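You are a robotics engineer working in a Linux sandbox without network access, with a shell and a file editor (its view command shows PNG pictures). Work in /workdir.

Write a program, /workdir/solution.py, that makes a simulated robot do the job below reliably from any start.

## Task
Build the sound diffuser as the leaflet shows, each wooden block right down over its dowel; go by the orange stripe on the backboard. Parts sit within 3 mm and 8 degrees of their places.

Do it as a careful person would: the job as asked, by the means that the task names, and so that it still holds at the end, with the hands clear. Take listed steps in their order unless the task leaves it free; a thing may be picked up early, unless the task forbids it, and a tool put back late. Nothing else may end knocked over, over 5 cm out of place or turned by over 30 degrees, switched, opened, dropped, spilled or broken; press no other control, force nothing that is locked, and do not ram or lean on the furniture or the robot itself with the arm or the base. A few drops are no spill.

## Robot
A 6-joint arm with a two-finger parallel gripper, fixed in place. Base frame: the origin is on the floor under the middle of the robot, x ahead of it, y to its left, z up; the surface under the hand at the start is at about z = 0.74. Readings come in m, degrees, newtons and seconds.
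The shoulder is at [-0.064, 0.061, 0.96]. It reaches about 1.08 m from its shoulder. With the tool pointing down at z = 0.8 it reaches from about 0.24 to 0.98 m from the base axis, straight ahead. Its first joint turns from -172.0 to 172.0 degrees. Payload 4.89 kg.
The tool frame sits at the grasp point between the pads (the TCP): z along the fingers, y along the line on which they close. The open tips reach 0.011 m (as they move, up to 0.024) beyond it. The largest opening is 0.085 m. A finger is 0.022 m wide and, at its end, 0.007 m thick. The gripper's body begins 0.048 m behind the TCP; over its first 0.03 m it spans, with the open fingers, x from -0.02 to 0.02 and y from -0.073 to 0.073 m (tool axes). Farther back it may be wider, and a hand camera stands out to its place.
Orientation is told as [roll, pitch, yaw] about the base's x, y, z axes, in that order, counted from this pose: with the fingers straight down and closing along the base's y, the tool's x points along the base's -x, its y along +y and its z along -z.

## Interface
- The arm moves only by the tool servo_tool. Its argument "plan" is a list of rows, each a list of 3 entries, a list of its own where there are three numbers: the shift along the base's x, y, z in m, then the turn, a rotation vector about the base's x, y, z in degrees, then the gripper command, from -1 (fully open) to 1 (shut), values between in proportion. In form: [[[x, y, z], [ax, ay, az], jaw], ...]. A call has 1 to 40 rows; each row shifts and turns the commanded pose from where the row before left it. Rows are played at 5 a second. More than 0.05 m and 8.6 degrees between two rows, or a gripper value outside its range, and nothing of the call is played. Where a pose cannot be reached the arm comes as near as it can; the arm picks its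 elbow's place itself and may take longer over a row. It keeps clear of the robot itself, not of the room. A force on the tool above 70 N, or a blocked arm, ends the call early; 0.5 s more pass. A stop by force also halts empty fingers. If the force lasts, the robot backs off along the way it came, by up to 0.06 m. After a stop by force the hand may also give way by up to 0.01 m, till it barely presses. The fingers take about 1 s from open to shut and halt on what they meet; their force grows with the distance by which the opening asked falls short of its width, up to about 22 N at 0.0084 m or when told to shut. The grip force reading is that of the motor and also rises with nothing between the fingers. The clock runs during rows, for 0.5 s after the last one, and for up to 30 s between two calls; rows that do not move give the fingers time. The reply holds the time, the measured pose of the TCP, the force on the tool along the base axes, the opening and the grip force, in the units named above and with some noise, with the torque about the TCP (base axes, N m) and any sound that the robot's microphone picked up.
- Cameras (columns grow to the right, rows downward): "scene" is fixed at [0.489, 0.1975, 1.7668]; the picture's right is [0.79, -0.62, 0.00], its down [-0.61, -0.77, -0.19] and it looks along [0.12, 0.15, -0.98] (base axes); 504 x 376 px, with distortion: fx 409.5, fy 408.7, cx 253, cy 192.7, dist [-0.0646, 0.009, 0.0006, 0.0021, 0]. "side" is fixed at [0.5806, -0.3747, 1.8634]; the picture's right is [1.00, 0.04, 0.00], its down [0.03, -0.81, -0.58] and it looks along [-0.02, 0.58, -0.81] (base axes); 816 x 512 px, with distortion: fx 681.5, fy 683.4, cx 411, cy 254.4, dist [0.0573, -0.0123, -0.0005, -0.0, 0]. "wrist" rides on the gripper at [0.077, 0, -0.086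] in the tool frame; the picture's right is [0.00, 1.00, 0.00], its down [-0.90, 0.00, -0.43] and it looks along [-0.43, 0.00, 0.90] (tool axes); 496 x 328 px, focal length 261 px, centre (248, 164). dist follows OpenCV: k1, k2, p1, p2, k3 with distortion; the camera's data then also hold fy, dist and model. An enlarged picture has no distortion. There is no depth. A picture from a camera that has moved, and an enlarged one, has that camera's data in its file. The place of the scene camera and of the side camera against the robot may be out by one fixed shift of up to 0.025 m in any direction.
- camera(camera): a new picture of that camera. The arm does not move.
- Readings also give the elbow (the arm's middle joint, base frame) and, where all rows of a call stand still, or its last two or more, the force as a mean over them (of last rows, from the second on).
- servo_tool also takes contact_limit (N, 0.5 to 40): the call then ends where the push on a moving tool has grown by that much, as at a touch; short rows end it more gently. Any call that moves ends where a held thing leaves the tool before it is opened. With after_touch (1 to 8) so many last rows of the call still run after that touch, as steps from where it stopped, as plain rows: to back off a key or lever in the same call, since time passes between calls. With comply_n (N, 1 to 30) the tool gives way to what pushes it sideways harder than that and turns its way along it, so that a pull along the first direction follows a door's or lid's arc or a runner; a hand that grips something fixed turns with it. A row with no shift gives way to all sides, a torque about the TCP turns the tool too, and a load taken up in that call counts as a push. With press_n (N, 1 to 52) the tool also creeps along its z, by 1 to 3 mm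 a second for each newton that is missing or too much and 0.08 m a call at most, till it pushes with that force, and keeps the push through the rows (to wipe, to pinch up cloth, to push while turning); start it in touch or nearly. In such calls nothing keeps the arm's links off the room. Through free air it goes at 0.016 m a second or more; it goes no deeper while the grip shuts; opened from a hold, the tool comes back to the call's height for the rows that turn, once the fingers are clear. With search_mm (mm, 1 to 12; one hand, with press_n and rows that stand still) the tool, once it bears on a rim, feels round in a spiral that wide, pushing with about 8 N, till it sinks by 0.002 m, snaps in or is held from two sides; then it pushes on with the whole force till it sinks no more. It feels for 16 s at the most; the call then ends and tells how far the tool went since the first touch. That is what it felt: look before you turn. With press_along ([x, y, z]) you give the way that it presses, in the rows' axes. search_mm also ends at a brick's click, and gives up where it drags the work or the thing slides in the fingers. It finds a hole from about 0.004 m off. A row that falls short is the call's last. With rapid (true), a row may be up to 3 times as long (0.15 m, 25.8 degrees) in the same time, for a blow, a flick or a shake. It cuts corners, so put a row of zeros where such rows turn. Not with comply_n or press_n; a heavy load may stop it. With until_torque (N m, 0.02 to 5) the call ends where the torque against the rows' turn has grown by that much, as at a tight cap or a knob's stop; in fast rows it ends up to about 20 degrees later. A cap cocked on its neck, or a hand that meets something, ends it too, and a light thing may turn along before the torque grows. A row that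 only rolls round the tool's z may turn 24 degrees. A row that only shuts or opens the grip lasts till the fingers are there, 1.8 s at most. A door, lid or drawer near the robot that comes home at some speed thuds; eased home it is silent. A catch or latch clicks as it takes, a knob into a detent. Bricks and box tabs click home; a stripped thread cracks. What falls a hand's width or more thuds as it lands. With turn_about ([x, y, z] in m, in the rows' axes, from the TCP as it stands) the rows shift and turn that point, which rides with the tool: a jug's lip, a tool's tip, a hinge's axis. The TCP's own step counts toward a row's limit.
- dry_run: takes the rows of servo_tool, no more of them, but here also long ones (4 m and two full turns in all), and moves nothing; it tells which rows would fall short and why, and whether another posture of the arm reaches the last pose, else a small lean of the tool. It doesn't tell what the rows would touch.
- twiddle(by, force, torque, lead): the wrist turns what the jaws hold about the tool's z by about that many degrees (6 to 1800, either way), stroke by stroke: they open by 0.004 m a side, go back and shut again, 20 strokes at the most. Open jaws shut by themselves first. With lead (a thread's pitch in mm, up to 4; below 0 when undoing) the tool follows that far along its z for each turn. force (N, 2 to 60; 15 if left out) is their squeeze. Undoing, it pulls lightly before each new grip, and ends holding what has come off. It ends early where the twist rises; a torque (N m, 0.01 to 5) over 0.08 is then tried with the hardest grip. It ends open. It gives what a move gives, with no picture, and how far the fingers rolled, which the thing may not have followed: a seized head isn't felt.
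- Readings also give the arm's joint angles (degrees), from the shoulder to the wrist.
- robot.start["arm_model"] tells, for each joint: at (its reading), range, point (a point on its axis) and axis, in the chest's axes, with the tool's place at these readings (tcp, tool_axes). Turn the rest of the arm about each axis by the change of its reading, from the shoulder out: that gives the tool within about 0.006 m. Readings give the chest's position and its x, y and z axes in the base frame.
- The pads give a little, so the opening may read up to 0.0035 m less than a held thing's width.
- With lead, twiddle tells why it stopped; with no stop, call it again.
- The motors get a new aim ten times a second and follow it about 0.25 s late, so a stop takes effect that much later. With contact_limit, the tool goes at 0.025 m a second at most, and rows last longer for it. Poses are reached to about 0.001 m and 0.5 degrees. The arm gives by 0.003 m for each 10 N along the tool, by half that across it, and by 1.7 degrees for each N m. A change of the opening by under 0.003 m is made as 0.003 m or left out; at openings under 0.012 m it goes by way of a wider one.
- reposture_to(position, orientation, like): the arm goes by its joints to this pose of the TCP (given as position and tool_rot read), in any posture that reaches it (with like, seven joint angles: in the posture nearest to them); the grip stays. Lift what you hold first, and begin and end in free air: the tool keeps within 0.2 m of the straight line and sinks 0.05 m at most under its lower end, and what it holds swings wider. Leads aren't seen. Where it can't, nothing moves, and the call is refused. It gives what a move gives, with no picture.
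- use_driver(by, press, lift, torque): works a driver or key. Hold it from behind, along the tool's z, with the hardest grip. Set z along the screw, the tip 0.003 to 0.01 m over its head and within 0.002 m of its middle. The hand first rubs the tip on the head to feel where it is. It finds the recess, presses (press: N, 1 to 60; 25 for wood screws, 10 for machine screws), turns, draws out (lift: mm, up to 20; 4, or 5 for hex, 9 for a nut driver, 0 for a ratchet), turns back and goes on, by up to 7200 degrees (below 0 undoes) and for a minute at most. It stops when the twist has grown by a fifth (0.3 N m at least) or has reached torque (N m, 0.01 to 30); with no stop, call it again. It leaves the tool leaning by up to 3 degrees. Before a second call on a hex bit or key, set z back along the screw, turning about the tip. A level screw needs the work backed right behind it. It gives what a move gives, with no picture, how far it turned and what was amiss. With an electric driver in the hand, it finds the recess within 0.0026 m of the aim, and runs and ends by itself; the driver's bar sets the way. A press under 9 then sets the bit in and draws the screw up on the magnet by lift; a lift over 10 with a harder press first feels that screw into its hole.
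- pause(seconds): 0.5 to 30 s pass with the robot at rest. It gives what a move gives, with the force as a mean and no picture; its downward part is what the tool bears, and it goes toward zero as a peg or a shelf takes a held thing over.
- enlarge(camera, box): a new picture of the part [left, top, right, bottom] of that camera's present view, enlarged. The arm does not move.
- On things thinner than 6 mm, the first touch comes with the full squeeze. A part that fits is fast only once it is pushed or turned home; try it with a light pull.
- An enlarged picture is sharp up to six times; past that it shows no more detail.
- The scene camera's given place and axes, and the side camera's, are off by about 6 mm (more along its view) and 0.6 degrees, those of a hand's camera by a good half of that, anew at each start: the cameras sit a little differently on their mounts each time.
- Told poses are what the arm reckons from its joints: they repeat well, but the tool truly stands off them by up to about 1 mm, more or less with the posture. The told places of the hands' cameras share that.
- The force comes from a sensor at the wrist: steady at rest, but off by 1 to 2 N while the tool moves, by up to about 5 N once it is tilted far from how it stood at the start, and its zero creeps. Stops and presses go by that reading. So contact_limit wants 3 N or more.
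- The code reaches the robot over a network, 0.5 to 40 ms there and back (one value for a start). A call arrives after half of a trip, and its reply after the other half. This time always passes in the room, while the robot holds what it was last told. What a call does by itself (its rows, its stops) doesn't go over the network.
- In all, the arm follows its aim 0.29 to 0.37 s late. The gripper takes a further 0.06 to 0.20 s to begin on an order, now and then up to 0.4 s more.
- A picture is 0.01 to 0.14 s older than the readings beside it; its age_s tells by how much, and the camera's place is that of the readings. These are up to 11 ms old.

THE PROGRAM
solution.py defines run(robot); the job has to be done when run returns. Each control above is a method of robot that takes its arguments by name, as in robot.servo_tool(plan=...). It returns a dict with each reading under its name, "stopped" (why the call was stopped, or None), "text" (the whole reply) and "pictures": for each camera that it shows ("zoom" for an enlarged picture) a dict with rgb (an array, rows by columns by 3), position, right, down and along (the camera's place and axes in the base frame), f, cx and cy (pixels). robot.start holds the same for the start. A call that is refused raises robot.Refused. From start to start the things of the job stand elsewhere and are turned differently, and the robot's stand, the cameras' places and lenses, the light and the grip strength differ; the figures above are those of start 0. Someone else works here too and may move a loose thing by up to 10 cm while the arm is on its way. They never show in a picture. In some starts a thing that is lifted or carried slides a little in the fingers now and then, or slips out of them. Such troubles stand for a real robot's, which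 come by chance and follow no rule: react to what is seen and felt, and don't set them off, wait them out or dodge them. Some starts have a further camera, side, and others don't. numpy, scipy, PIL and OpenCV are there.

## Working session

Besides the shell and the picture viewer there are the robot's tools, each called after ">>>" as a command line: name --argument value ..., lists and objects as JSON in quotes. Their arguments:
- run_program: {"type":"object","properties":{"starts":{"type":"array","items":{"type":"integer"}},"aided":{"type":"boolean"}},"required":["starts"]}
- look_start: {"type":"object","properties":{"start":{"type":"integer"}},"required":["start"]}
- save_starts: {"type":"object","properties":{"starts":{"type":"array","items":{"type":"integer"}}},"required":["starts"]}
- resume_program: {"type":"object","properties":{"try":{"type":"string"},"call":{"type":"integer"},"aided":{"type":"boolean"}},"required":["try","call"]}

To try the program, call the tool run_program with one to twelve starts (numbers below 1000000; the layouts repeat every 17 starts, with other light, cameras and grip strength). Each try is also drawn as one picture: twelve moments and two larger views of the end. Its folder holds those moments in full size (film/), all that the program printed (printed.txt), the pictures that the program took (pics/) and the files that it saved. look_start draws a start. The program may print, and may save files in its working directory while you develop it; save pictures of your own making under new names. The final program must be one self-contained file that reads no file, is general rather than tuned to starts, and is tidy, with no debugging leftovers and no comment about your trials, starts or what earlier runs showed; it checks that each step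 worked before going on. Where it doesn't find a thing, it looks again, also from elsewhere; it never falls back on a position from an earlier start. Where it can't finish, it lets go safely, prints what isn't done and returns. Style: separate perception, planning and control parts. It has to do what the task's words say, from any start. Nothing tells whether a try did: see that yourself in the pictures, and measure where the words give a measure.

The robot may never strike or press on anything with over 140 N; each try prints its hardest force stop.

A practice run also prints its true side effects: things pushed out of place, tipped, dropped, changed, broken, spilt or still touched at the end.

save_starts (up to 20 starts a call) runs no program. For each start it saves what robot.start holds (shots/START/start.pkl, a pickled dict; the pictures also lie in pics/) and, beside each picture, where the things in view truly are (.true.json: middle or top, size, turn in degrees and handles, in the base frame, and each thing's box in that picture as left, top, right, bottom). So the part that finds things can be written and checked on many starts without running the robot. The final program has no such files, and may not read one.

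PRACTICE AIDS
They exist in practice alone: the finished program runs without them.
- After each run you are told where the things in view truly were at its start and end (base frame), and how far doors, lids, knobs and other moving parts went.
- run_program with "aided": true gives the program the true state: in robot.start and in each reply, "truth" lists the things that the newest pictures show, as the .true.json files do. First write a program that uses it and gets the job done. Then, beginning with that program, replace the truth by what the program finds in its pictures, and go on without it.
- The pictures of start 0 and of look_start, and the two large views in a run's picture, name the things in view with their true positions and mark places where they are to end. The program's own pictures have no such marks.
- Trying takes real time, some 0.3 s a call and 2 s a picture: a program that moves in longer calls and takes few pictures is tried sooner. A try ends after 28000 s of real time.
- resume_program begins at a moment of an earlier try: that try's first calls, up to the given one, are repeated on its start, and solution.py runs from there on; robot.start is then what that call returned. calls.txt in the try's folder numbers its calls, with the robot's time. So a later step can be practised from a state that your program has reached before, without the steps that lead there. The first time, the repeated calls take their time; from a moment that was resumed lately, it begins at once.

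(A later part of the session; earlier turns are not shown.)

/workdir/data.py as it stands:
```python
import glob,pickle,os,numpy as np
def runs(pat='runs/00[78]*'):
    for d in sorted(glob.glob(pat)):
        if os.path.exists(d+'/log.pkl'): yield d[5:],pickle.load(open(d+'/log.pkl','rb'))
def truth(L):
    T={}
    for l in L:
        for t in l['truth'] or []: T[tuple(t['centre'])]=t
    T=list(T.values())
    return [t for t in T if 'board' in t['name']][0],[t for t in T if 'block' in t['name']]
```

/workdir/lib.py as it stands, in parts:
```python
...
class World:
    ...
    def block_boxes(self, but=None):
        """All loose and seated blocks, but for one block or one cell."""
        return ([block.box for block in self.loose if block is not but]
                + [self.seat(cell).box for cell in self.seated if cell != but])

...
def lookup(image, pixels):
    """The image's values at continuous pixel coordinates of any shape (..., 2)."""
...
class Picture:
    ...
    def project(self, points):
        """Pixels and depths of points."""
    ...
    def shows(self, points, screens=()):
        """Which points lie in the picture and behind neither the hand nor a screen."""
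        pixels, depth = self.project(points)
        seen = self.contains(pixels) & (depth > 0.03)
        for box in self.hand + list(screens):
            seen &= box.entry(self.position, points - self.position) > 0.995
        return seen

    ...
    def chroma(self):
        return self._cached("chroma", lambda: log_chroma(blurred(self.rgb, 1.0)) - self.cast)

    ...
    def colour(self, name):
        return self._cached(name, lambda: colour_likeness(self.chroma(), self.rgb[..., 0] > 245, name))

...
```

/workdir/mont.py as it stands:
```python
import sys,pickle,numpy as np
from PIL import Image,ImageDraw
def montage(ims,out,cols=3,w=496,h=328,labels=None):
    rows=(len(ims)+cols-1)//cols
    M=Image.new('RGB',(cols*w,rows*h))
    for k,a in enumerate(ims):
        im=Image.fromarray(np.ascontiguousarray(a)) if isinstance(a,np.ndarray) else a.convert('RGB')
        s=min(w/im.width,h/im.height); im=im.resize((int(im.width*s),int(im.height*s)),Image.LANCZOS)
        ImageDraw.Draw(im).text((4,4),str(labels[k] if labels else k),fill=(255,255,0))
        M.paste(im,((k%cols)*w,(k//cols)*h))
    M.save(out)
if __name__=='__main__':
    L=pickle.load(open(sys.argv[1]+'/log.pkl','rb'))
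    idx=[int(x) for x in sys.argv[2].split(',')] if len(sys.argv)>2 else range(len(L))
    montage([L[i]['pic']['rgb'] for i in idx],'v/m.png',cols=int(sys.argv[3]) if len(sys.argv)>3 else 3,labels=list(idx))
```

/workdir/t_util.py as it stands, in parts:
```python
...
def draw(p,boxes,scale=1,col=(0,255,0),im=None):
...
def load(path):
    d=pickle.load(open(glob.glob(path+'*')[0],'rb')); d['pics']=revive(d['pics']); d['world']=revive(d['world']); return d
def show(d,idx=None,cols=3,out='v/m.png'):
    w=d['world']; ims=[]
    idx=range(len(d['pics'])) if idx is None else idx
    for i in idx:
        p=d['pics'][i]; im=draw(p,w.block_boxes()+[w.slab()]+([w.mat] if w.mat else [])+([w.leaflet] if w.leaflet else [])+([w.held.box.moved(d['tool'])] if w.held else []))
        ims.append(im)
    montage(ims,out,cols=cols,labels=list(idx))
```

>>> run_program --starts '[24,43,60,65,76,59]' --aided true

```text
start 24: the program ran to its end; ended at 1586 s after 780 calls; force stops 0; side effects: none; picture: runs/018_start24/film.png
truly, at the start (base frame, m): diffuser backboard middle [0.693, 0.482, 0.766], turned -45.0 degrees; diffuser block middle [0.51, 0.516, 0.763], turned 114.0 degrees; diffuser block middle [0.814, 0.314, 0.763], turned 15.0 degrees; diffuser block middle [0.834, 0.221, 0.763], turned -147.0 degrees; diffuser block middle [0.452, 0.644, 0.776], turned -127.0 degrees; diffuser block middle [0.488, 0.601, 0.763], turned -47.0 degrees; diffuser block middle [0.705, 0.212, 0.759], turned 66.0 degrees; diffuser block middle [0.597, 0.607, 0.776], turned -4.0 degrees; diffuser block middle [0.892, 0.343, 0.776], turned 130.0 degrees; diffuser block middle [0.92, 0.247, 0.788], turned 172.0 degrees; diffuser block middle [0.512,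 0.718, 0.788], turned 114.0 degrees; diffuser block middle [0.539, 0.649, 0.788], turned -47.0 degrees; diffuser block middle [0.821, 0.423, 0.788], turned 133.0 degrees; diffuser block middle [0.925, 0.391, 0.801], turned -43.0 degrees; diffuser block middle [0.972, 0.307, 0.801], turned -138.0 degrees; diffuser block middle [0.547, 0.768, 0.801], turned -43.0 degrees
truly, at the end (base frame, m): diffuser backboard middle [0.694, 0.482, 0.766], turned -45.0 degrees; diffuser block middle [0.64, 0.456, 0.781], turned -135.0 degrees; diffuser block middle [0.668, 0.541, 0.781], turned 45.0 degrees; diffuser block middle [0.696, 0.4, 0.781], turned -45.0 degrees; diffuser block middle [0.696, 0.457, 0.794], turned -135.0 degrees; diffuser block middle [0.753, 0.512, 0.781], turned -135.0 degrees; diffuser block middle [0.612, 0.485, 0.794], turned 135.0 degrees; diffuser block middle [0.696, 0.514, 0.794], turned -135.0 degrees; diffuser block middle [0.782, 0.485, 0.794], turned -135.0 degrees; diffuser block middle [0.697, 0.569, 0.806], turned -135.0 degrees; diffuser block middle [0.668, 0.484, 0.806], turned 135.0 degrees; diffuser block middle [0.668, 0.428, 0.806], turned -135.0 degrees; diffuser block middle [0.753, 0.456, 0.806], turned -45.0 degrees; diffuser block middle [0.725, 0.429, 0.819], turned 45.0 degrees; diffuser block middle [0.64, 0.514, 0.819], turned 135.0 degrees; diffuser block middle [0.724, 0.485, 0.819], turned -46.0 degrees
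Looking again, since dropped on purpose.
Looking again, since the block has left the fingers.
Looking again, since dropped on purpose.
Looking again, since dropped on purpose.
Looking again, since dropped on purpose.
Looking again, since dropped on purpose.
Looking again, since dropped on purpose.
Looking again, since the block isn't where it was.
Looking again, since the block has left the fingers.
Done: all blocks are down on their dowels as the leaflet shows.

start 43: the program ran to its end; ended at 1272 s after 673 calls; force stops 0; side effects: none; picture: runs/018_start43/film.png
truly, at the start (base frame, m): diffuser backboard middle [0.658, 0.446, 0.766], turned -45.0 degrees; diffuser block middle [0.457, 0.484, 0.763], turned -29.0 degrees; diffuser block middle [0.719, 0.203, 0.763], turned -79.0 degrees; diffuser block middle [0.784, 0.154, 0.763], turned -105.0 degrees; diffuser block middle [0.384, 0.605, 0.776], turned -42.0 degrees; diffuser block middle [0.416, 0.526, 0.763], turned 132.0 degrees; diffuser block middle [0.741, 0.27, 0.776], turned 133.0 degrees; diffuser block middle [0.598, 0.601, 0.776], turned -2.0 degrees; diffuser block middle [0.861, 0.3, 0.776], turned 122.0 degrees; diffuser block middle [0.881, 0.237, 0.788], turned -54.0 degrees; diffuser block middle [0.478, 0.674, 0.788], turned 110.0 degrees; diffuser block middle [0.503, 0.614, 0.788], turned -47.0 degrees; diffuser block middle [0.806, 0.357, 0.788], turned -70.0 degrees; diffuser block middle [0.889, 0.355, 0.801], turned -43.0 degrees; diffuser block middle [0.945, 0.3, 0.801], turned -46.0 degrees; diffuser block middle [0.512, 0.733, 0.801], turned -43.0 degrees
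truly, at the end (base frame, m): diffuser backboard middle [0.658, 0.447, 0.766], turned -45.0 degrees; diffuser block middle [0.717, 0.478, 0.781], turned -135.0 degrees; diffuser block middle [0.633, 0.506, 0.781], turned 45.0 degrees; diffuser block middle [0.605, 0.421, 0.781], turned -135.0 degrees; diffuser block middle [0.66, 0.421, 0.794], turned 45.0 degrees; diffuser block middle [0.661, 0.365, 0.781], turned -45.0 degrees; diffuser block middle [0.661, 0.478, 0.794], turned 135.0 degrees; diffuser block middle [0.746, 0.449, 0.794], turned -45.0 degrees; diffuser block middle [0.577, 0.45, 0.794], turned 135.0 degrees; diffuser block middle [0.632, 0.393, 0.806], turned -135.0 degrees; diffuser block middle [0.633, 0.45, 0.806], turned -45.0 degrees; diffuser block middle [0.717, 0.422, 0.806], turned 135.0 degrees; diffuser block middle [0.661, 0.534, 0.806], turned -45.0 degrees; diffuser block middle [0.604, 0.477, 0.819], turned -134.0 degrees; diffuser block middle [0.689, 0.393, 0.819], turned 44.0 degrees; diffuser block middle [0.689, 0.449, 0.819], turned -45.0 degrees
Looking again, since dropped on purpose.
Looking again, since dropped on purpose.
Looking again, since dropped on purpose.
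Looking again, since dropped on purpose.
Looking again, since dropped on purpose.
Done: all blocks are down on their dowels as the leaflet shows.

start 60: the program ran to its end; ended at 1735 s after 846 calls; force stops 0; side effects: none; picture: runs/018_start60/film.png
truly, at the start (base frame, m): diffuser backboard middle [0.658, 0.446, 0.766], turned -45.0 degrees; diffuser block middle [0.457, 0.484, 0.763], turned -29.0 degrees; diffuser block middle [0.719, 0.203, 0.763], turned -79.0 degrees; diffuser block middle [0.784, 0.154, 0.763], turned -105.0 degrees; diffuser block middle [0.384, 0.605, 0.776], turned -42.0 degrees; diffuser block middle [0.416, 0.526, 0.763], turned 132.0 degrees; diffuser block middle [0.741, 0.27, 0.776], turned 133.0 degrees; diffuser block middle [0.598, 0.601, 0.776], turned -2.0 degrees; diffuser block middle [0.861, 0.3, 0.776], turned 122.0 degrees; diffuser block middle [0.881, 0.237, 0.788], turned -54.0 degrees; diffuser block middle [0.478, 0.674, 0.788], turned 110.0 degrees; diffuser block middle [0.503, 0.614, 0.788], turned -47.0 degrees; diffuser block middle [0.806, 0.357, 0.788], turned -70.0 degrees; diffuser block middle [0.889, 0.355, 0.801], turned -43.0 degrees; diffuser block middle [0.945, 0.3, 0.801], turned -46.0 degrees; diffuser block middle [0.512, 0.733, 0.801], turned -43.0 degrees
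truly, at the end (base frame, m): diffuser backboard middle [0.658, 0.446, 0.766], turned -45.0 degrees; diffuser block middle [0.467, 0.46, 0.763], turned -60.0 degrees; diffuser block middle [0.718, 0.478, 0.781], turned -133.0 degrees; diffuser block middle [0.633, 0.506, 0.781], turned 45.0 degrees; diffuser block middle [0.746, 0.45, 0.794], turned -136.0 degrees; diffuser block middle [0.662, 0.364, 0.781], turned -45.0 degrees; diffuser block middle [0.661, 0.478, 0.794], turned 45.0 degrees; diffuser block middle [0.661, 0.421, 0.794], turned 45.0 degrees; diffuser block middle [0.576, 0.45, 0.794], turned -44.0 degrees; diffuser block middle [0.633, 0.392, 0.806], turned -135.0 degrees; diffuser block middle [0.718, 0.421, 0.806], turned -135.0 degrees; diffuser block middle [0.661, 0.534, 0.806], turned -135.0 degrees; diffuser block middle [0.633, 0.45, 0.806], turned -45.0 degrees; diffuser block middle [0.689, 0.393, 0.819], turned 45.0 degrees; diffuser block middle [0.605, 0.478, 0.819], turned 135.0 degrees; diffuser block middle [0.689, 0.45, 0.819], turned -45.0 degrees
Looking again, since the block isn't where it was.
Looking again, since dropped on purpose.
Looking again, since dropped on purpose.
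Looking again, since dropped on purpose.
Looking again, since dropped on purpose.
Looking again, since dropped on purpose.
Looking again, since the block has left the fingers.
Looking again, since dropped on purpose.
Not done: these blocks aren't on their dowels: 1 cream.

start 65: the program ran to its end; ended at 1682 s after 853 calls; force stops 0; side effects: none; picture: runs/018_start65/film.png
truly, at the start (base frame, m): diffuser backboard middle [0.588, 0.446, 0.766], turned -45.0 degrees; diffuser block middle [0.441, 0.484, 0.763], turned 134.0 degrees; diffuser block middle [0.699, 0.27, 0.763], turned 89.0 degrees; diffuser block middle [0.725, 0.151, 0.763], turned 88.0 degrees; diffuser block middle [0.354, 0.591, 0.776], turned 46.0 degrees; diffuser block middle [0.336, 0.493, 0.761], turned -8.0 degrees; diffuser block middle [0.607, 0.26, 0.776], turned -148.0 degrees; diffuser block middle [0.515, 0.566, 0.776], turned -76.0 degrees; diffuser block middle [0.767, 0.247, 0.776], turned 42.0 degrees; diffuser block middle [0.837, 0.257, 0.788], turned 128.0 degrees; diffuser block middle [0.37, 0.663, 0.788], turned 65.0 degrees; diffuser block middle [0.433, 0.614, 0.788], turned -47.0 degrees; diffuser block middle [0.747, 0.401, 0.788], turned 73.0 degrees; diffuser block middle [0.819, 0.355, 0.801], turned -43.0 degrees; diffuser block middle [0.874, 0.3, 0.801], turned -46.0 degrees; diffuser block middle [0.445, 0.762, 0.801], turned -167.0 degrees
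truly, at the end (base frame, m): diffuser backboard middle [0.588, 0.446, 0.766], turned -45.0 degrees; diffuser block middle [0.562, 0.506, 0.781], turned 45.0 degrees; diffuser block middle [0.534, 0.421, 0.781], turned -135.0 degrees; diffuser block middle [0.647, 0.478, 0.781], turned -135.0 degrees; diffuser block middle [0.591, 0.421, 0.794], turned 45.0 degrees; diffuser block middle [0.591, 0.364, 0.781], turned -135.0 degrees; diffuser block middle [0.59, 0.478, 0.794], turned 136.0 degrees; diffuser block middle [0.676, 0.449, 0.794], turned -45.0 degrees; diffuser block middle [0.506, 0.449, 0.794], turned 135.0 degrees; diffuser block middle [0.563, 0.392, 0.806], turned 45.0 degrees; diffuser block middle [0.59, 0.534, 0.806], turned 45.0 degrees; diffuser block middle [0.647, 0.421, 0.806], turned 135.0 degrees; diffuser block middle [0.563, 0.449, 0.806], turned 135.0 degrees; diffuser block middle [0.619, 0.448, 0.819], turned -135.0 degrees; diffuser block middle [0.534, 0.478, 0.819], turned -136.0 degrees; diffuser block middle [0.619, 0.393, 0.819], turned 135.0 degrees
Looking again, since dropped on purpose.
Looking again, since dropped on purpose.
Looking again, since a block isn't where it was.
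Looking again, since dropped on purpose.
Looking again, since dropped on purpose.
Looking again, since dropped on purpose.
Looking again, since the block isn't where it was.
Looking again, since dropped on purpose.
Done: all blocks are down on their dowels as the leaflet shows.

start 76: the program ran to its end; ended at 2125 s after 1004 calls; force stops 0; side effects: none; picture: runs/018_start76/film.png
truly, at the start (base frame, m): diffuser backboard middle [0.588, 0.517, 0.766], turned -45.0 degrees; diffuser block middle [0.447, 0.566, 0.763], turned -27.0 degrees; diffuser block middle [0.651, 0.279, 0.763], turned 52.0 degrees; diffuser block middle [0.772, 0.242, 0.763], turned -11.0 degrees; diffuser block middle [0.294, 0.641, 0.776], turned 23.0 degrees; diffuser block middle [0.341, 0.587, 0.763], turned -138.0 degrees; diffuser block middle [0.597, 0.325, 0.776], turned 36.0 degrees; diffuser block middle [0.499, 0.624, 0.776], turned 40.0 degrees; diffuser block middle [0.755, 0.362, 0.776], turned -49.0 degrees; diffuser block middle [0.827, 0.291, 0.788], turned 153.0 degrees; diffuser block middle [0.406, 0.748, 0.788], turned 154.0 degrees; diffuser block middle [0.409, 0.647, 0.788], turned -18.0 degrees; diffuser block middle [0.701, 0.407, 0.788], turned 40.0 degrees; diffuser block middle [0.819, 0.426, 0.801], turned -43.0 degrees; diffuser block middle [0.874, 0.371, 0.801], turned -46.0 degrees; diffuser block middle [0.461, 0.798, 0.801], turned 99.0 degrees
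truly, at the end (base frame, m): diffuser backboard middle [0.588, 0.517, 0.766], turned -45.0 degrees; diffuser block middle [0.562, 0.576, 0.781], turned -45.0 degrees; diffuser block middle [0.647, 0.549, 0.781], turned -45.0 degrees; diffuser block middle [0.722, 0.368, 0.77], turned 48.0 degrees; diffuser block middle [0.59, 0.492, 0.794], turned -45.0 degrees; diffuser block middle [0.636, 0.322, 0.763], turned 119.0 degrees; diffuser block middle [0.676, 0.52, 0.794], turned -45.0 degrees; diffuser block middle [0.59, 0.549, 0.794], turned -45.0 degrees; diffuser block middle [0.506, 0.52, 0.794], turned 45.0 degrees; diffuser block middle [0.647, 0.492, 0.806], turned 45.0 degrees; diffuser block middle [0.562, 0.519, 0.806], turned 135.0 degrees; diffuser block middle [0.59, 0.604, 0.806], turned -45.0 degrees; diffuser block middle [0.563, 0.463, 0.806], turned -45.0 degrees; diffuser block middle [0.619, 0.52, 0.819], turned 136.0 degrees; diffuser block middle [0.534, 0.548, 0.819], turned 135.0 degrees; diffuser block middle [0.619, 0.464, 0.819], turned -45.0 degrees
Looking again, since dropped on purpose.
Looking again, since dropped on purpose.
Looking again, since dropped on purpose.
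Looking again, since dropped on purpose.
Looking again, since the block isn't where it was.
Looking again, since dropped on purpose.
Looking again, since dropped on purpose.
Looking again, since the block has left the fingers.
Looking again, since the block has left the fingers.
Not done: these blocks aren't on their dowels: 2 cream.

start 59: the program ran to its end; ended at 1264 s after 680 calls; force stops 0; side effects: none; picture: runs/018_start59/film.png
truly, at the start (base frame, m): diffuser backboard middle [0.587, 0.517, 0.766], turned -45.0 degrees; diffuser block middle [0.447, 0.566, 0.763], turned -27.0 degrees; diffuser block middle [0.65, 0.279, 0.763], turned 52.0 degrees; diffuser block middle [0.772, 0.242, 0.763], turned -11.0 degrees; diffuser block middle [0.294, 0.641, 0.776], turned 23.0 degrees; diffuser block middle [0.341, 0.587, 0.763], turned -138.0 degrees; diffuser block middle [0.597, 0.326, 0.776], turned 36.0 degrees; diffuser block middle [0.499, 0.624, 0.776], turned 40.0 degrees; diffuser block middle [0.755, 0.362, 0.776], turned -49.0 degrees; diffuser block middle [0.826, 0.291, 0.788], turned 154.0 degrees; diffuser block middle [0.406, 0.748, 0.788], turned 154.0 degrees; diffuser block middle [0.409, 0.647, 0.788], turned -18.0 degrees; diffuser block middle [0.701, 0.408, 0.788], turned 40.0 degrees; diffuser block middle [0.819, 0.426, 0.801], turned -43.0 degrees; diffuser block middle [0.874, 0.371, 0.801], turned -46.0 degrees; diffuser block middle [0.461, 0.798, 0.801], turned 99.0 degrees
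truly, at the end (base frame, m): diffuser backboard middle [0.587, 0.517, 0.766], turned -45.0 degrees; diffuser block middle [0.591, 0.435, 0.781], turned 45.0 degrees; diffuser block middle [0.562, 0.576, 0.781], turned -45.0 degrees; diffuser block middle [0.647, 0.548, 0.781], turned 135.0 degrees; diffuser block middle [0.59, 0.492, 0.794], turned 45.0 degrees; diffuser block middle [0.534, 0.491, 0.781], turned 135.0 degrees; diffuser block middle [0.675, 0.519, 0.794], turned -45.0 degrees; diffuser block middle [0.591, 0.548, 0.794], turned -45.0 degrees; diffuser block middle [0.506, 0.52, 0.794], turned -135.0 degrees; diffuser block middle [0.562, 0.52, 0.806], turned 45.0 degrees; diffuser block middle [0.562, 0.464, 0.806], turned 135.0 degrees; diffuser block middle [0.591, 0.604, 0.806], turned -45.0 degrees; diffuser block middle [0.648, 0.492, 0.806], turned -45.0 degrees; diffuser block middle [0.618, 0.52, 0.819], turned 135.0 degrees; diffuser block middle [0.534, 0.547, 0.819], turned 135.0 degrees; diffuser block middle [0.619, 0.463, 0.819], turned 135.0 degrees
Looking again, since dropped on purpose.
Looking again, since dropped on purpose.
Looking again, since dropped on purpose.
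Looking again, since dropped on purpose.
Looking again, since dropped on purpose.
Looking again, since dropped on purpose.
Looking again, since the fingers didn't close on the block.
Done: all blocks are down on their dowels as the leaflet shows.
```

```bash
cd /workdir
for s in 60 76; do echo == $s; grep "guess\|FORCED\|SETBACK [^d]\|survey:\|plan none\|dump.*survey\|PLAN cream\|makeshift\|^\[[0-9]*\]     cream.*tilt[1-9]" runs/018_start$s/dbg.txt | cut -c1-135 | head -48; done
```

```text
== 60
[1] guess [0.66 0.44 0.79] 0.41007639703151877 [ 0.1  -0.08]
[3] guess [0.66 0.45 0.77] 0.5812025011122894 [ 0.01 -0.04]
[49] survey: missing [1, 0, 0, 0] mat [326. 698.  11.] 45 cpu30
[49] dump 1 survey
[85] survey: missing [1, 0, 0, 0] mat [326. 698.  11.] 45 cpu49
[85]     cream [415.08 526.19 764.59] tilt4 err[-0.92  0.19  1.59] tilt0
[85] dump 2 survey
[85] PLAN cream [718.48 203.17 764.52] tilt0 pitch0 open0.056 cost1.1 cpu50
[105] PLAN cream [783.4  154.1  764.64] tilt0 pitch0 open0.056 cost1.2 cpu51
[136] PLAN cream [415.08 526.19 764.59] tilt4 pitch0 open0.056 cost1.3 cpu53
[176] survey: missing [1, 0, 0, 0] mat [326. 702.  11.] 45 cpu62
[176] dump 3 survey
[212] survey: missing [1, 0, 0, 0] mat [326. 702.  11.] 45 cpu79
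[212] dump 4 survey
[217] SETBACK the block isn't where it was
[239] survey: missing [1, 0, 0, 0] mat [326. 702.  11.] 45 cpu88
[239] dump 6 survey
[248] FORCED DROP orange 6 20
[271] survey: missing [0, 0, 0, 0] mat [326. 702.  11.] 45 cpu98
[271] dump 8 survey
[303] FORCED DROP orange 9 17
[326] survey: missing [1, 0, 0, 0] mat [326. 702.  11.] 45 cpu107
[326] dump 10 survey
[335] FORCED DROP orange 12 17
[358] survey: missing [0, 0, 0, 0] mat [326. 702.  11.] 45 cpu116
[358] dump 12 survey
[409] FORCED DROP orange 12 17
[432] survey: missing [0, 0, 0, 0] mat [326. 702.  11.] 45 cpu128
[432] dump 14 survey
[479] FORCED DROP orange 8 17
[502] survey: missing [0, 0, 0, 0] mat [326. 702.  11.] 45 cpu160
[502] dump 16 survey
[533] plan none
[533] makeshift orange 840 [np.float64(8.4), np.float64(8.4), np.float64(8.4), np.float64(8.4), np.float64(8.7)] 8
[540] SETBACK the block has left the fingers
[561] survey: missing [0, 0, 0, 0] mat [326. 702.  11.] 45 cpu170
[561] dump 18 survey
[561] plan none
[561] makeshift orange 840 [np.float64(8.5), np.float64(8.5), np.float64(8.8), np.float64(8.8), np.float64(8.9)] 8
[570] FORCED DROP orange 11 18
[593] survey: missing [0, 0, 0, 0] mat [326. 702.  11.] 45 cpu176
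[593] dump 20 survey
== 76
[1] guess [1.31 0.82 0.74] 0.28850392159016924 [ 0.12 -0.11]
[2] guess [0.87 1.13 0.77] 0.40492982696798213 [ 0.15 -0.12]
[4] guess [1.07 0.31 0.77] 0.25518944978660446 [ 0.14 -0.13]
[6] guess [1.51 0.94 0.75] 0.3856136568984652 [ 0.1 -0.1]
[8] guess [0.59 0.52 0.77] 0.6811142976591538 [ 0.06 -0.03]
[10] guess [0.59 0.52 0.77] 0.7148133289415105 [ 0.06 -0.04]
[56] survey: missing [0, 0, 0, 0] mat [326. 702.  11.] 45 cpu17
[56] dump 1 survey
[56] PLAN cream [771.88 242.01 763.4 ] tilt0 pitch0 open0.056 cost1.1 cpu18
[65] FORCED DROP cream 9 19
[88] survey: missing [1, 0, 1, 0] mat [326. 702.  11.] 45 cpu33
[88] dump 3 survey
[124] survey: missing [1, 0, 1, 0] mat [326. 702.  11.] 45 cpu63
[124] dump 4 survey
[124] PLAN cream [650.21 278.7  763.64] tilt0 pitch0 open0.056 cost1.1 cpu64
[144] PLAN cream [446.47 565.83 763.56] tilt0 pitch0 open0.046 cost3.6 cpu66
[167] PLAN cream [340.33 587.09 763.55] tilt0 pitch23 open0.056 cost6.4 cpu68
[176] FORCED DROP cream 12 17
[199] survey: missing [1, 0, 1, 0] mat [326. 702.  11.] 45 cpu82
[199] dump 6 survey
[235] survey: missing [1, 0, 1, 0] mat [326. 702.  11.] 45 cpu111
[235] dump 7 survey
[235] PLAN cream [364.55 419.24 752.27] tilt0 pitch0 open0.056 cost1.3 cpu111
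[244] FORCED DROP cream 12 17
[267] survey: missing [1, 0, 1, 0] mat [326. 702.  11.] 45 cpu126
[267] dump 9 survey
[303] survey: missing [1, 0, 1, 0] mat [326. 702.  11.] 45 cpu154
[303] dump 10 survey
[303] PLAN cream [549.4 427.9 781.5] tilt0 pitch0 open0.056 cost1.3 cpu154
[344] survey: missing [1, 0, 1, 0] mat [326. 702.  11.] 45 cpu169
[344] dump 11 survey
[380] survey: missing [1, 0, 1, 0] mat [326. 702.  11.] 45 cpu199
[380] dump 12 survey
[389] FORCED DROP orange 10 20
[412] survey: missing [1, 0, 1, 0] mat [326. 702.  11.] 45 cpu213
[412] dump 14 survey
[448] survey: missing [1, 0, 1, 0] mat [326. 702.  11.] 45 cpu242
[448] dump 15 survey
[453] SETBACK the block isn't where it was
[475] survey: missing [0, 0, 0, 0] mat [326. 702.  11.] 45 cpu247
[475]     cream [721.33 368.26 770.54] tilt90 err[-0.67  0.26  0.54] tilt90
[475] dump 17 survey
[496] FORCED DROP orange 13 19
[519] survey: missing [0, 0, 0, 0] mat [326. 702.  11.] 45 cpu252
[519]     cream [721.35 368.08 770.43] tilt90 err[-0.65  0.08  0.43] tilt90
[519] dump 19 survey
[534] FORCED DROP orange 9 17
[557] survey: missing [0, 0, 0, 0] mat [326. 702.  11.] 45 cpu257
```

```bash
cd /workdir; grep "^\[49\] seed cream" runs/018_start60/dbg.txt | cut -c1-120; python3 - <<'E'
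from t_util import *
d=load('runs/018_start60/d01'); w=d['world']
c=np.array([.457,.484,.763])
P=[i for i,p in enumerate(d['pics']) if p.shows(c[None])[0]]
for i in P:
    p=d['pics'][i]; u=p.project(np.array([c+[0,0,.0125],c+[.0,-.04,-.012]]))[0]
    print(i,lookup(p.rgb,u),lookup(p.chroma(),u)[0],lookup(p.colour('cream'),u)[0],lookup(p.colour('cream top'),u)[0],p.cast)
show(d,P[:6])
E
```

```text
[49] seed cream [411.59 521.23 768.98] v0.64 m0.59 tilt7 err[-0.59 -0.67  3.18] tilt0
[49] seed cream [451.59 481.23 768.98] v0.65 m0.55 tilt3 err[-1.1  -0.44  1.42] tilt0
[49] seed cream [715.59 209.23 785.98] v0.54 m0.48 tilt3 err[-0.44  0.2   1.89] tilt0
[49] seed cream [1059.59   49.23  754.98] v0.50 m0.37 tilt53 err[ 198.19 -196.66  -60.84] tilt0
[49] seed cream [1083.59  225.23  860.98] v0.47 m0.10 tilt2 err[132.51 -59.71 -49.94] tilt0
[49] seed cream [947.59 113.23 890.98] v0.47 m0.44 tilt24 err[  42.71 -119.3   108.12] tilt0
[49] seed cream [891.59  41.23 754.98] v0.41 m0.30 tilt27 err[  99.25 -115.92  -11.25] tilt0
[49] seed cream [883.59 185.23 768.98] v0.38 m0.22 tilt89 err[ -8.72 -84.8  -19.33] tilt0
[49] seed cream [443.59 753.23 768.98] v0.37 m0.27 tilt34 err[-56.4   73.66 -44.94] tilt0
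[49] seed cream [1027.59    9.23  754.98] v0.49 m0.34 tilt45 err[ 148.84 -231.29  -40.51] tilt0
[49] seed cream [1115.59  385.23  805.98] v0.36 m0.09 tilt5 err[159.7  109.18 -47.21] tilt0
[49] seed cream [1235.59  353.23  768.98] v0.36 m0.18 tilt57 err[268.48  76.38 -34.41] tilt0
[49] seed cream [1043.59  225.23  890.98] v0.47 m0.23 tilt29 err[ 98.61 -87.98 -58.41] tilt0
[49] seed cream [939.59 -46.77 785.98] v0.35 m0.27 tilt42 err[ 141.71 -206.07   20.49] tilt0
[49] seed cream [955.59 249.23 805.98] v0.35 m0.20 tilt89 err[  9.65 -47.23  31.78] tilt0
[49] seed cream [979.59 113.23 860.98] v0.43 m0.28 tilt76 err[  76.96 -113.19   86.83] tilt0
[49] seed cream [931.59 337.23 890.98] v0.32 m0.12 tilt90 err[  4.57  -3.69 -31.2 ] tilt0
[49] seed cream [875.59   1.23 890.98] v0.32 m0.33 tilt81 err[  79.6  -156.51  120.48] tilt0
5 [[255.   255.   212.35]
 [206.28 169.28 114.16]] [ 0.01 -0.16] 0.9817029 0.965827 [-0.01 -0.02]
6 [[255.   254.85 205.88]
 [201.44 162.66 103.51]] [ 0.01 -0.19] 1.0 1.0 [-0.01 -0.02]
7 [[254.69 252.66 192.66]
 [181.41 146.38  93.22]] [ 0.02 -0.25] 1.0 1.0 [-0.01 -0.02]
```

View /workdir/v/m.png

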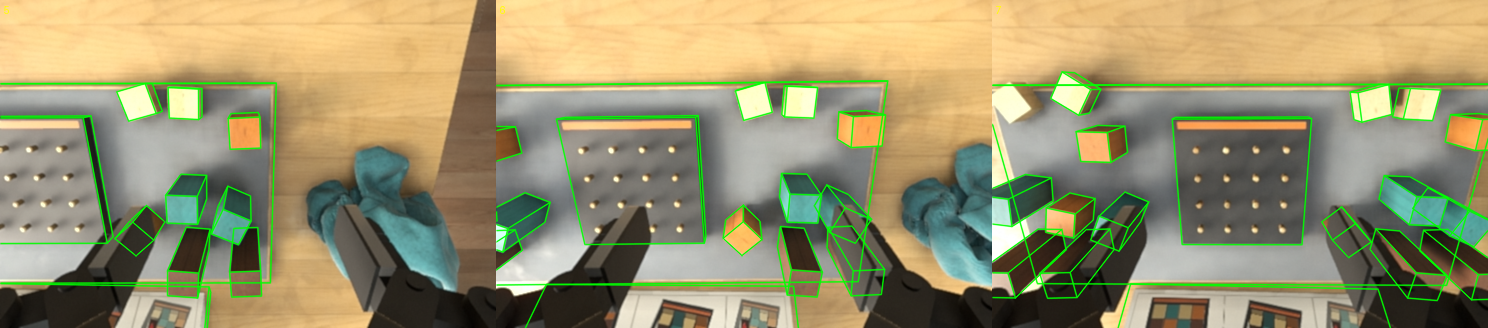

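```bash
cd /workdir; awk -F'[][]' '$2>=85 && $2<=272' runs/018_start60/dbg.txt | grep -v "seed\|held\|board m\|lineup\|hole\|seated" | cut -c1-150; grep "^\[176\] seed cream" runs/018_start60/dbg.txt | cut -c1-120 | head -5;  grep "^\[271\] seed cream" runs/018_start60/dbg.txt | cut -c1-120 | head -3; python3 - <<'E'
from t_util import *
ims=[]
for n,c in (('d03',[.467,.460,.763]),('d01',[.784,.154,.763])):
    d=load('runs/018_start60/'+n); w=d['world']; c=np.array(c)
    P=[i for i,p in enumerate(d['pics']) if p.shows(c[None])[0]]
    for i in P[-3:]:
        p=d['pics'][i]; u=p.project(c)[0].astype(int); im=draw(p,w.block_boxes()); x0,y0=np.clip(u-[62,41],0,[372,246])
        ims.append(im[y0:y0+82,x0:x0+124])
montage(ims,'v/m.png')
E
```

```text
[85] survey: missing [1, 0, 0, 0] mat [326. 698.  11.] 45 cpu49
[85]     brown [565.67 677.78 801.49] tilt0 err[ 53.67 -55.22   0.49] tilt0
[85]     brown [888.37 355.44 801.58] tilt0 err[-0.63  0.44  0.58] tilt0
[85]     brown [943.74 300.6  801.41] tilt0 err[-1.26  0.6   0.41] tilt0
[85]     brown [510.45 732.91 801.43] tilt0 err[-1.55 -0.09  0.43] tilt0
[85]     teal [502.19 614.09 789.21] tilt0 err[-0.81  0.09  1.21] tilt0
[85]     teal [805.26 356.88 788.77] tilt0 err[-0.74 -0.12  0.77] tilt0
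[85]     teal [477.54 674.06 788.89] tilt0 err[-0.46  0.06  0.89] tilt0
[85]     teal [879.91 236.83 789.24] tilt0 err[-1.09 -0.17  1.24] tilt0
[85]     orange [383.64 605.31 776.9 ] tilt0 err[-0.36  0.31  0.9 ] tilt0
[85]     orange [597.07 601.27 776.67] tilt0 err[-0.93  0.27  0.67] tilt0
[85]     orange [740.19 270.5  776.92] tilt0 err[-0.81  0.5   0.92] tilt0
[85]     orange [860.39 300.37 776.87] tilt0 err[-0.61  0.37  0.87] tilt0
[85]     cream [415.08 526.19 764.59] tilt4 err[-0.92  0.19  1.59] tilt0
[85]     cream [718.48 203.17 764.52] tilt0 err[-0.52  0.17  1.52] tilt0
[85]     cream [783.4  154.1  764.64] tilt0 err[-0.6   0.1   1.64] tilt0
[85] dump 2 survey
[85] PLAN cream [718.48 203.17 764.52] tilt0 pitch0 open0.056 cost1.1 cpu50
[86] residual [ 1.92  0.93 -0.98] [0.08 0.12 0.2 ] {}
[90] block m0.97 change [ 0.26  0.09 -0.33] [ 0.37 -0.03  0.26]
[102] lowered 0.9 [-0.8  0.   3. ]
[105] PLAN cream [783.4  154.1  764.64] tilt0 pitch0 open0.056 cost1.2 cpu51
[110] block m0.96 change [ 0.38  0.5  -0.22] [-0.61  0.31  0.45]
[132] lowered 0.9 [ 0.2 -1.3  4.4]
[134] residual [-0.2   0.   -2.21] [0. 0. 0.] {}
[136] PLAN cream [415.08 526.19 764.59] tilt4 pitch0 open0.056 cost1.3 cpu53
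[141] block m0.84 change [ 0.07  0.35 -0.28] [-1.01  0.12 -0.33]
[153] lowered 1.6 [0.2 0.2 2.8]
[176] survey: missing [1, 0, 0, 0] mat [326. 702.  11.] 45 cpu62
[176] dump 3 survey
[212] survey: missing [1, 0, 0, 0] mat [326. 702.  11.] 45 cpu79
[212] dump 4 survey
[212] PLAN orange [383.68 605.52 776.6 ] tilt0 pitch0 open0.056 cost0.2 cpu79
[217] block m0.01 change [ 0.86  0.14 -0.15] [0.03 0.06 0.11]
[217] SETBACK the block isn't where it was
[217] dump 5 setback
[220] residual [ 1.17 -1.02 -2.3 ] [ 0.11 -0.08  0.06] {}
[239] survey: missing [1, 0, 0, 0] mat [326. 702.  11.] 45 cpu88
[239] dump 6 survey
[239] PLAN orange [451.32 579.   776.81] tilt0 pitch0 open0.056 cost0.2 cpu88
[244] block m0.95 change [ 0.15  0.1  -0.22] [0.2  0.11 0.29]
[248] FORCED DROP orange 6 20
[249] SETBACK dropped on purpose
[249] dump 7 setback
[271] survey: missing [0, 0, 0, 0] mat [326. 702.  11.] 45 cpu98
[271]     orange [459.47 521.57 771.23] tilt90 err[-0.53 -0.43  1.23] tilt90
[271] dump 8 survey
[176] seed cream [1060.25   49.28  754.98] v0.50 m0.35 tilt76 err[ 191.02 -184.99  -46.38] tilt0
[176] seed cream [1004.25  265.28  754.98] v0.44 m0.24 tilt93 err[ 67.63  -8.31 -42.63] tilt0
[176] seed cream [980.25  57.28 830.98] v0.43 m0.27 tilt21 err[ 139.52 -174.51  -48.5 ] tilt0
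[176] seed cream [1044.25  449.28  754.98] v0.41 m0.11 tilt92 err[146.58 122.31 -30.14] tilt0
[176] seed cream [948.25 361.28 890.98] v0.39 m0.07 tilt93 err[ 67.86  25.94 -28.92] tilt0
[271] seed cream [460.03 457.35 768.98] v0.60 m0.52 tilt3 err[-1.09 -0.13  1.82] tilt0
[271] seed cream [1052.03   57.35  768.98] v0.50 m0.37 tilt45 err[ 199.99 -193.04  -58.48] tilt0
[271] seed cream [948.03 113.35 890.98] v0.47 m0.44 tilt25 err[  39.76 -122.5   109.07] tilt0
```

View /workdir/v/m.png

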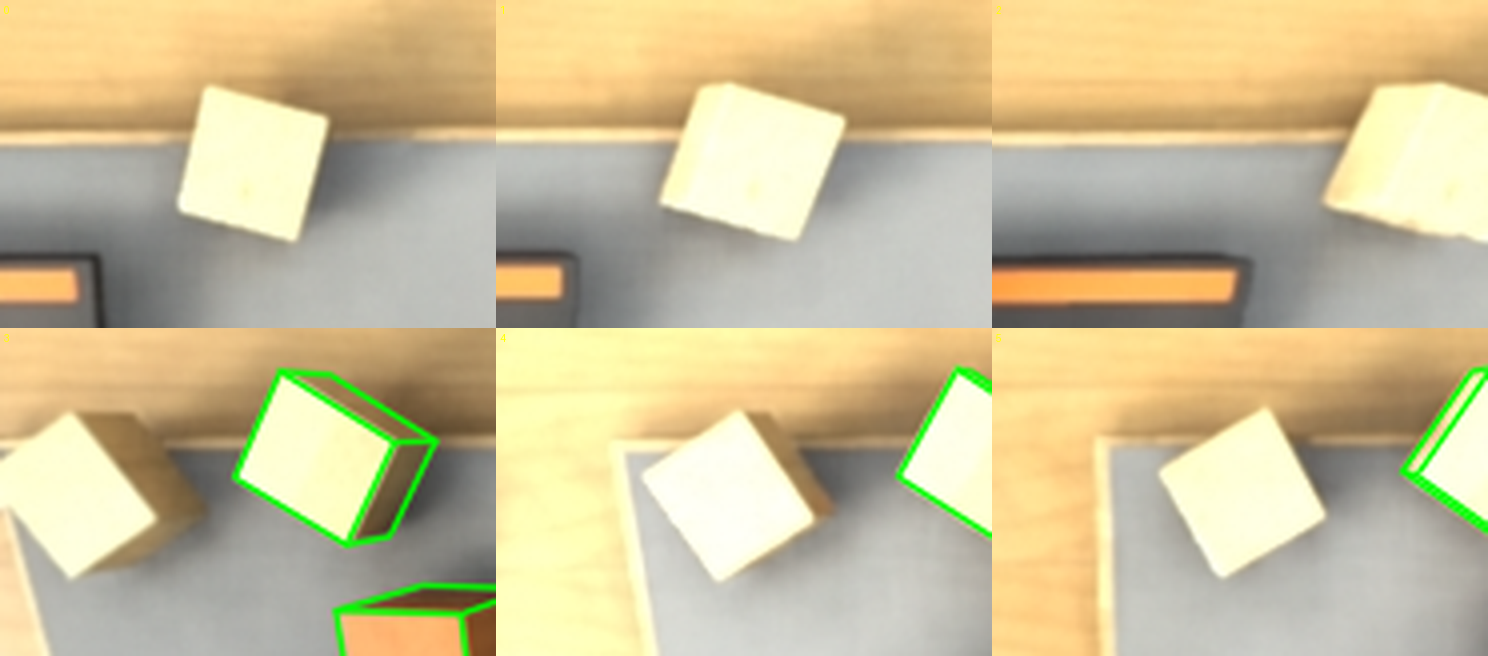

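```bash
cd /workdir; grep "^\[88\] seed" runs/018_start76/dbg.txt | cut -c1-120 | awk '/teal/{if(a++<4)print} /cream/{if(b++<4)print}'; awk -F'[][]' '$2>=303 && $2<=344' runs/018_start76/dbg.txt | grep -v "seed\|held\|board m\|lineup\|hole" | cut -c1-150;  grep "PLAN cream\|SETBACK [^d]" runs/018_start76/dbg.txt | tail -12 | cut -c1-120; python3 - <<'E'
from t_util import *
ims=[]
d=load('runs/018_start76/d03'); w=d['world']; c=np.array([.722,.368,.77])
print([(t['centre'],t['tilt'],t['size'][2]) for t in d['truth'] if np.linalg.norm(t['centre']-c)<.1])
P=[i for i,p in enumerate(d['pics']) if p.shows(c[None])[0]]
for i in P[:6]:
    p=d['pics'][i]; u=p.project(c)[0].astype(int); im=draw(p,w.block_boxes()); x0,y0=np.clip(u-[124,82],0,[248,164])
    ims.append(im[y0:y0+164,x0:x0+248])
montage(ims,'v/m.png')
E
```

```text
[88] seed teal [310.07 832.29 754.35] v0.55 m0.32 tilt80 err[-85.93 106.78 -33.37] tilt0
[88] seed teal [694.07 408.29 754.35] v0.52 m0.27 tilt0 err[-0.03  0.39  0.92] tilt0
[88] seed teal [214.07 840.29 754.35] v0.50 m0.30 tilt61 err[-176.24  115.44  -40.79] tilt0
[88] seed teal [342.07 936.29 785.35] v0.46 m0.32 tilt55 err[-126.92  119.5   -24.74] tilt0
[88] seed cream [702.07 392.29 860.35] v0.71 m0.79 tilt0 err[-0.19  0.14  0.77] tilt0
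[88] seed cream [718.07 392.29 830.35] v0.69 m0.79 tilt0 err[-0.19  0.14  0.77] tilt0
[88] seed cream [1062.07  184.29  754.35] v0.47 m0.39 tilt66 err[239.82 -99.39 -39.7 ] tilt0
[88] seed cream [974.07 184.29 830.35] v0.45 m0.39 tilt33 err[ 159.65 -106.83  -31.06] tilt0
[303] seated (2, 3) m0.69 shown14.59 [0.23 0.69 0.08 0.63]
[303] seated (0, 2) m0.68 shown15.22 [0.53 0.75 0.25 0.72]
[303] survey: missing [1, 0, 1, 0] mat [326. 702.  11.] 45 cpu154
[303] dump 10 survey
[303] PLAN cream [549.4 427.9 781.5] tilt0 pitch0 open0.056 cost1.3 cpu154
[308] block m0.95 change [ 0.09 -0.23  0.08] [-0.3   0.36  0.25]
[320] lowered 1.2 [-0.5  0.1  5. ]
[322] residual [ 0.    0.5  -2.21] [0. 0. 0.] {}
[323] seated (3, 0) m0.97 shown1.00 [0.32 1.52 0.07 0.46]
[344] seated (2, 3) m0.69 shown7.70 [0.33 0.67 0.05 0.44]
[344] seated (0, 2) m0.64 shown6.98 [0.59 0.81 0.01 0.64]
[344] seated (3, 0) m0.68 shown6.07 [0.5  0.61 0.16 0.39]
[344] survey: missing [1, 0, 1, 0] mat [326. 702.  11.] 45 cpu169
[344] dump 11 survey
[56] PLAN cream [771.88 242.01 763.4 ] tilt0 pitch0 open0.056 cost1.1 cpu18
[124] PLAN cream [650.21 278.7  763.64] tilt0 pitch0 open0.056 cost1.1 cpu64
[144] PLAN cream [446.47 565.83 763.56] tilt0 pitch0 open0.046 cost3.6 cpu66
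[167] PLAN cream [340.33 587.09 763.55] tilt0 pitch23 open0.056 cost6.4 cpu68
[235] PLAN cream [364.55 419.24 752.27] tilt0 pitch0 open0.056 cost1.3 cpu111
[303] PLAN cream [549.4 427.9 781.5] tilt0 pitch0 open0.056 cost1.3 cpu154
[453] SETBACK the block isn't where it was
[557] PLAN cream [590.25 434.55 781.46] tilt0 pitch0 open0.046 cost32.7 cpu262
[888] SETBACK the block has left the fingers
[949] SETBACK the block has left the fingers
[([0.706, 0.392, 0.838], 0, 0.025), ([0.755, 0.362, 0.776], 0, 0.05), ([0.701, 0.407, 0.788], 0, 0.075)]
```

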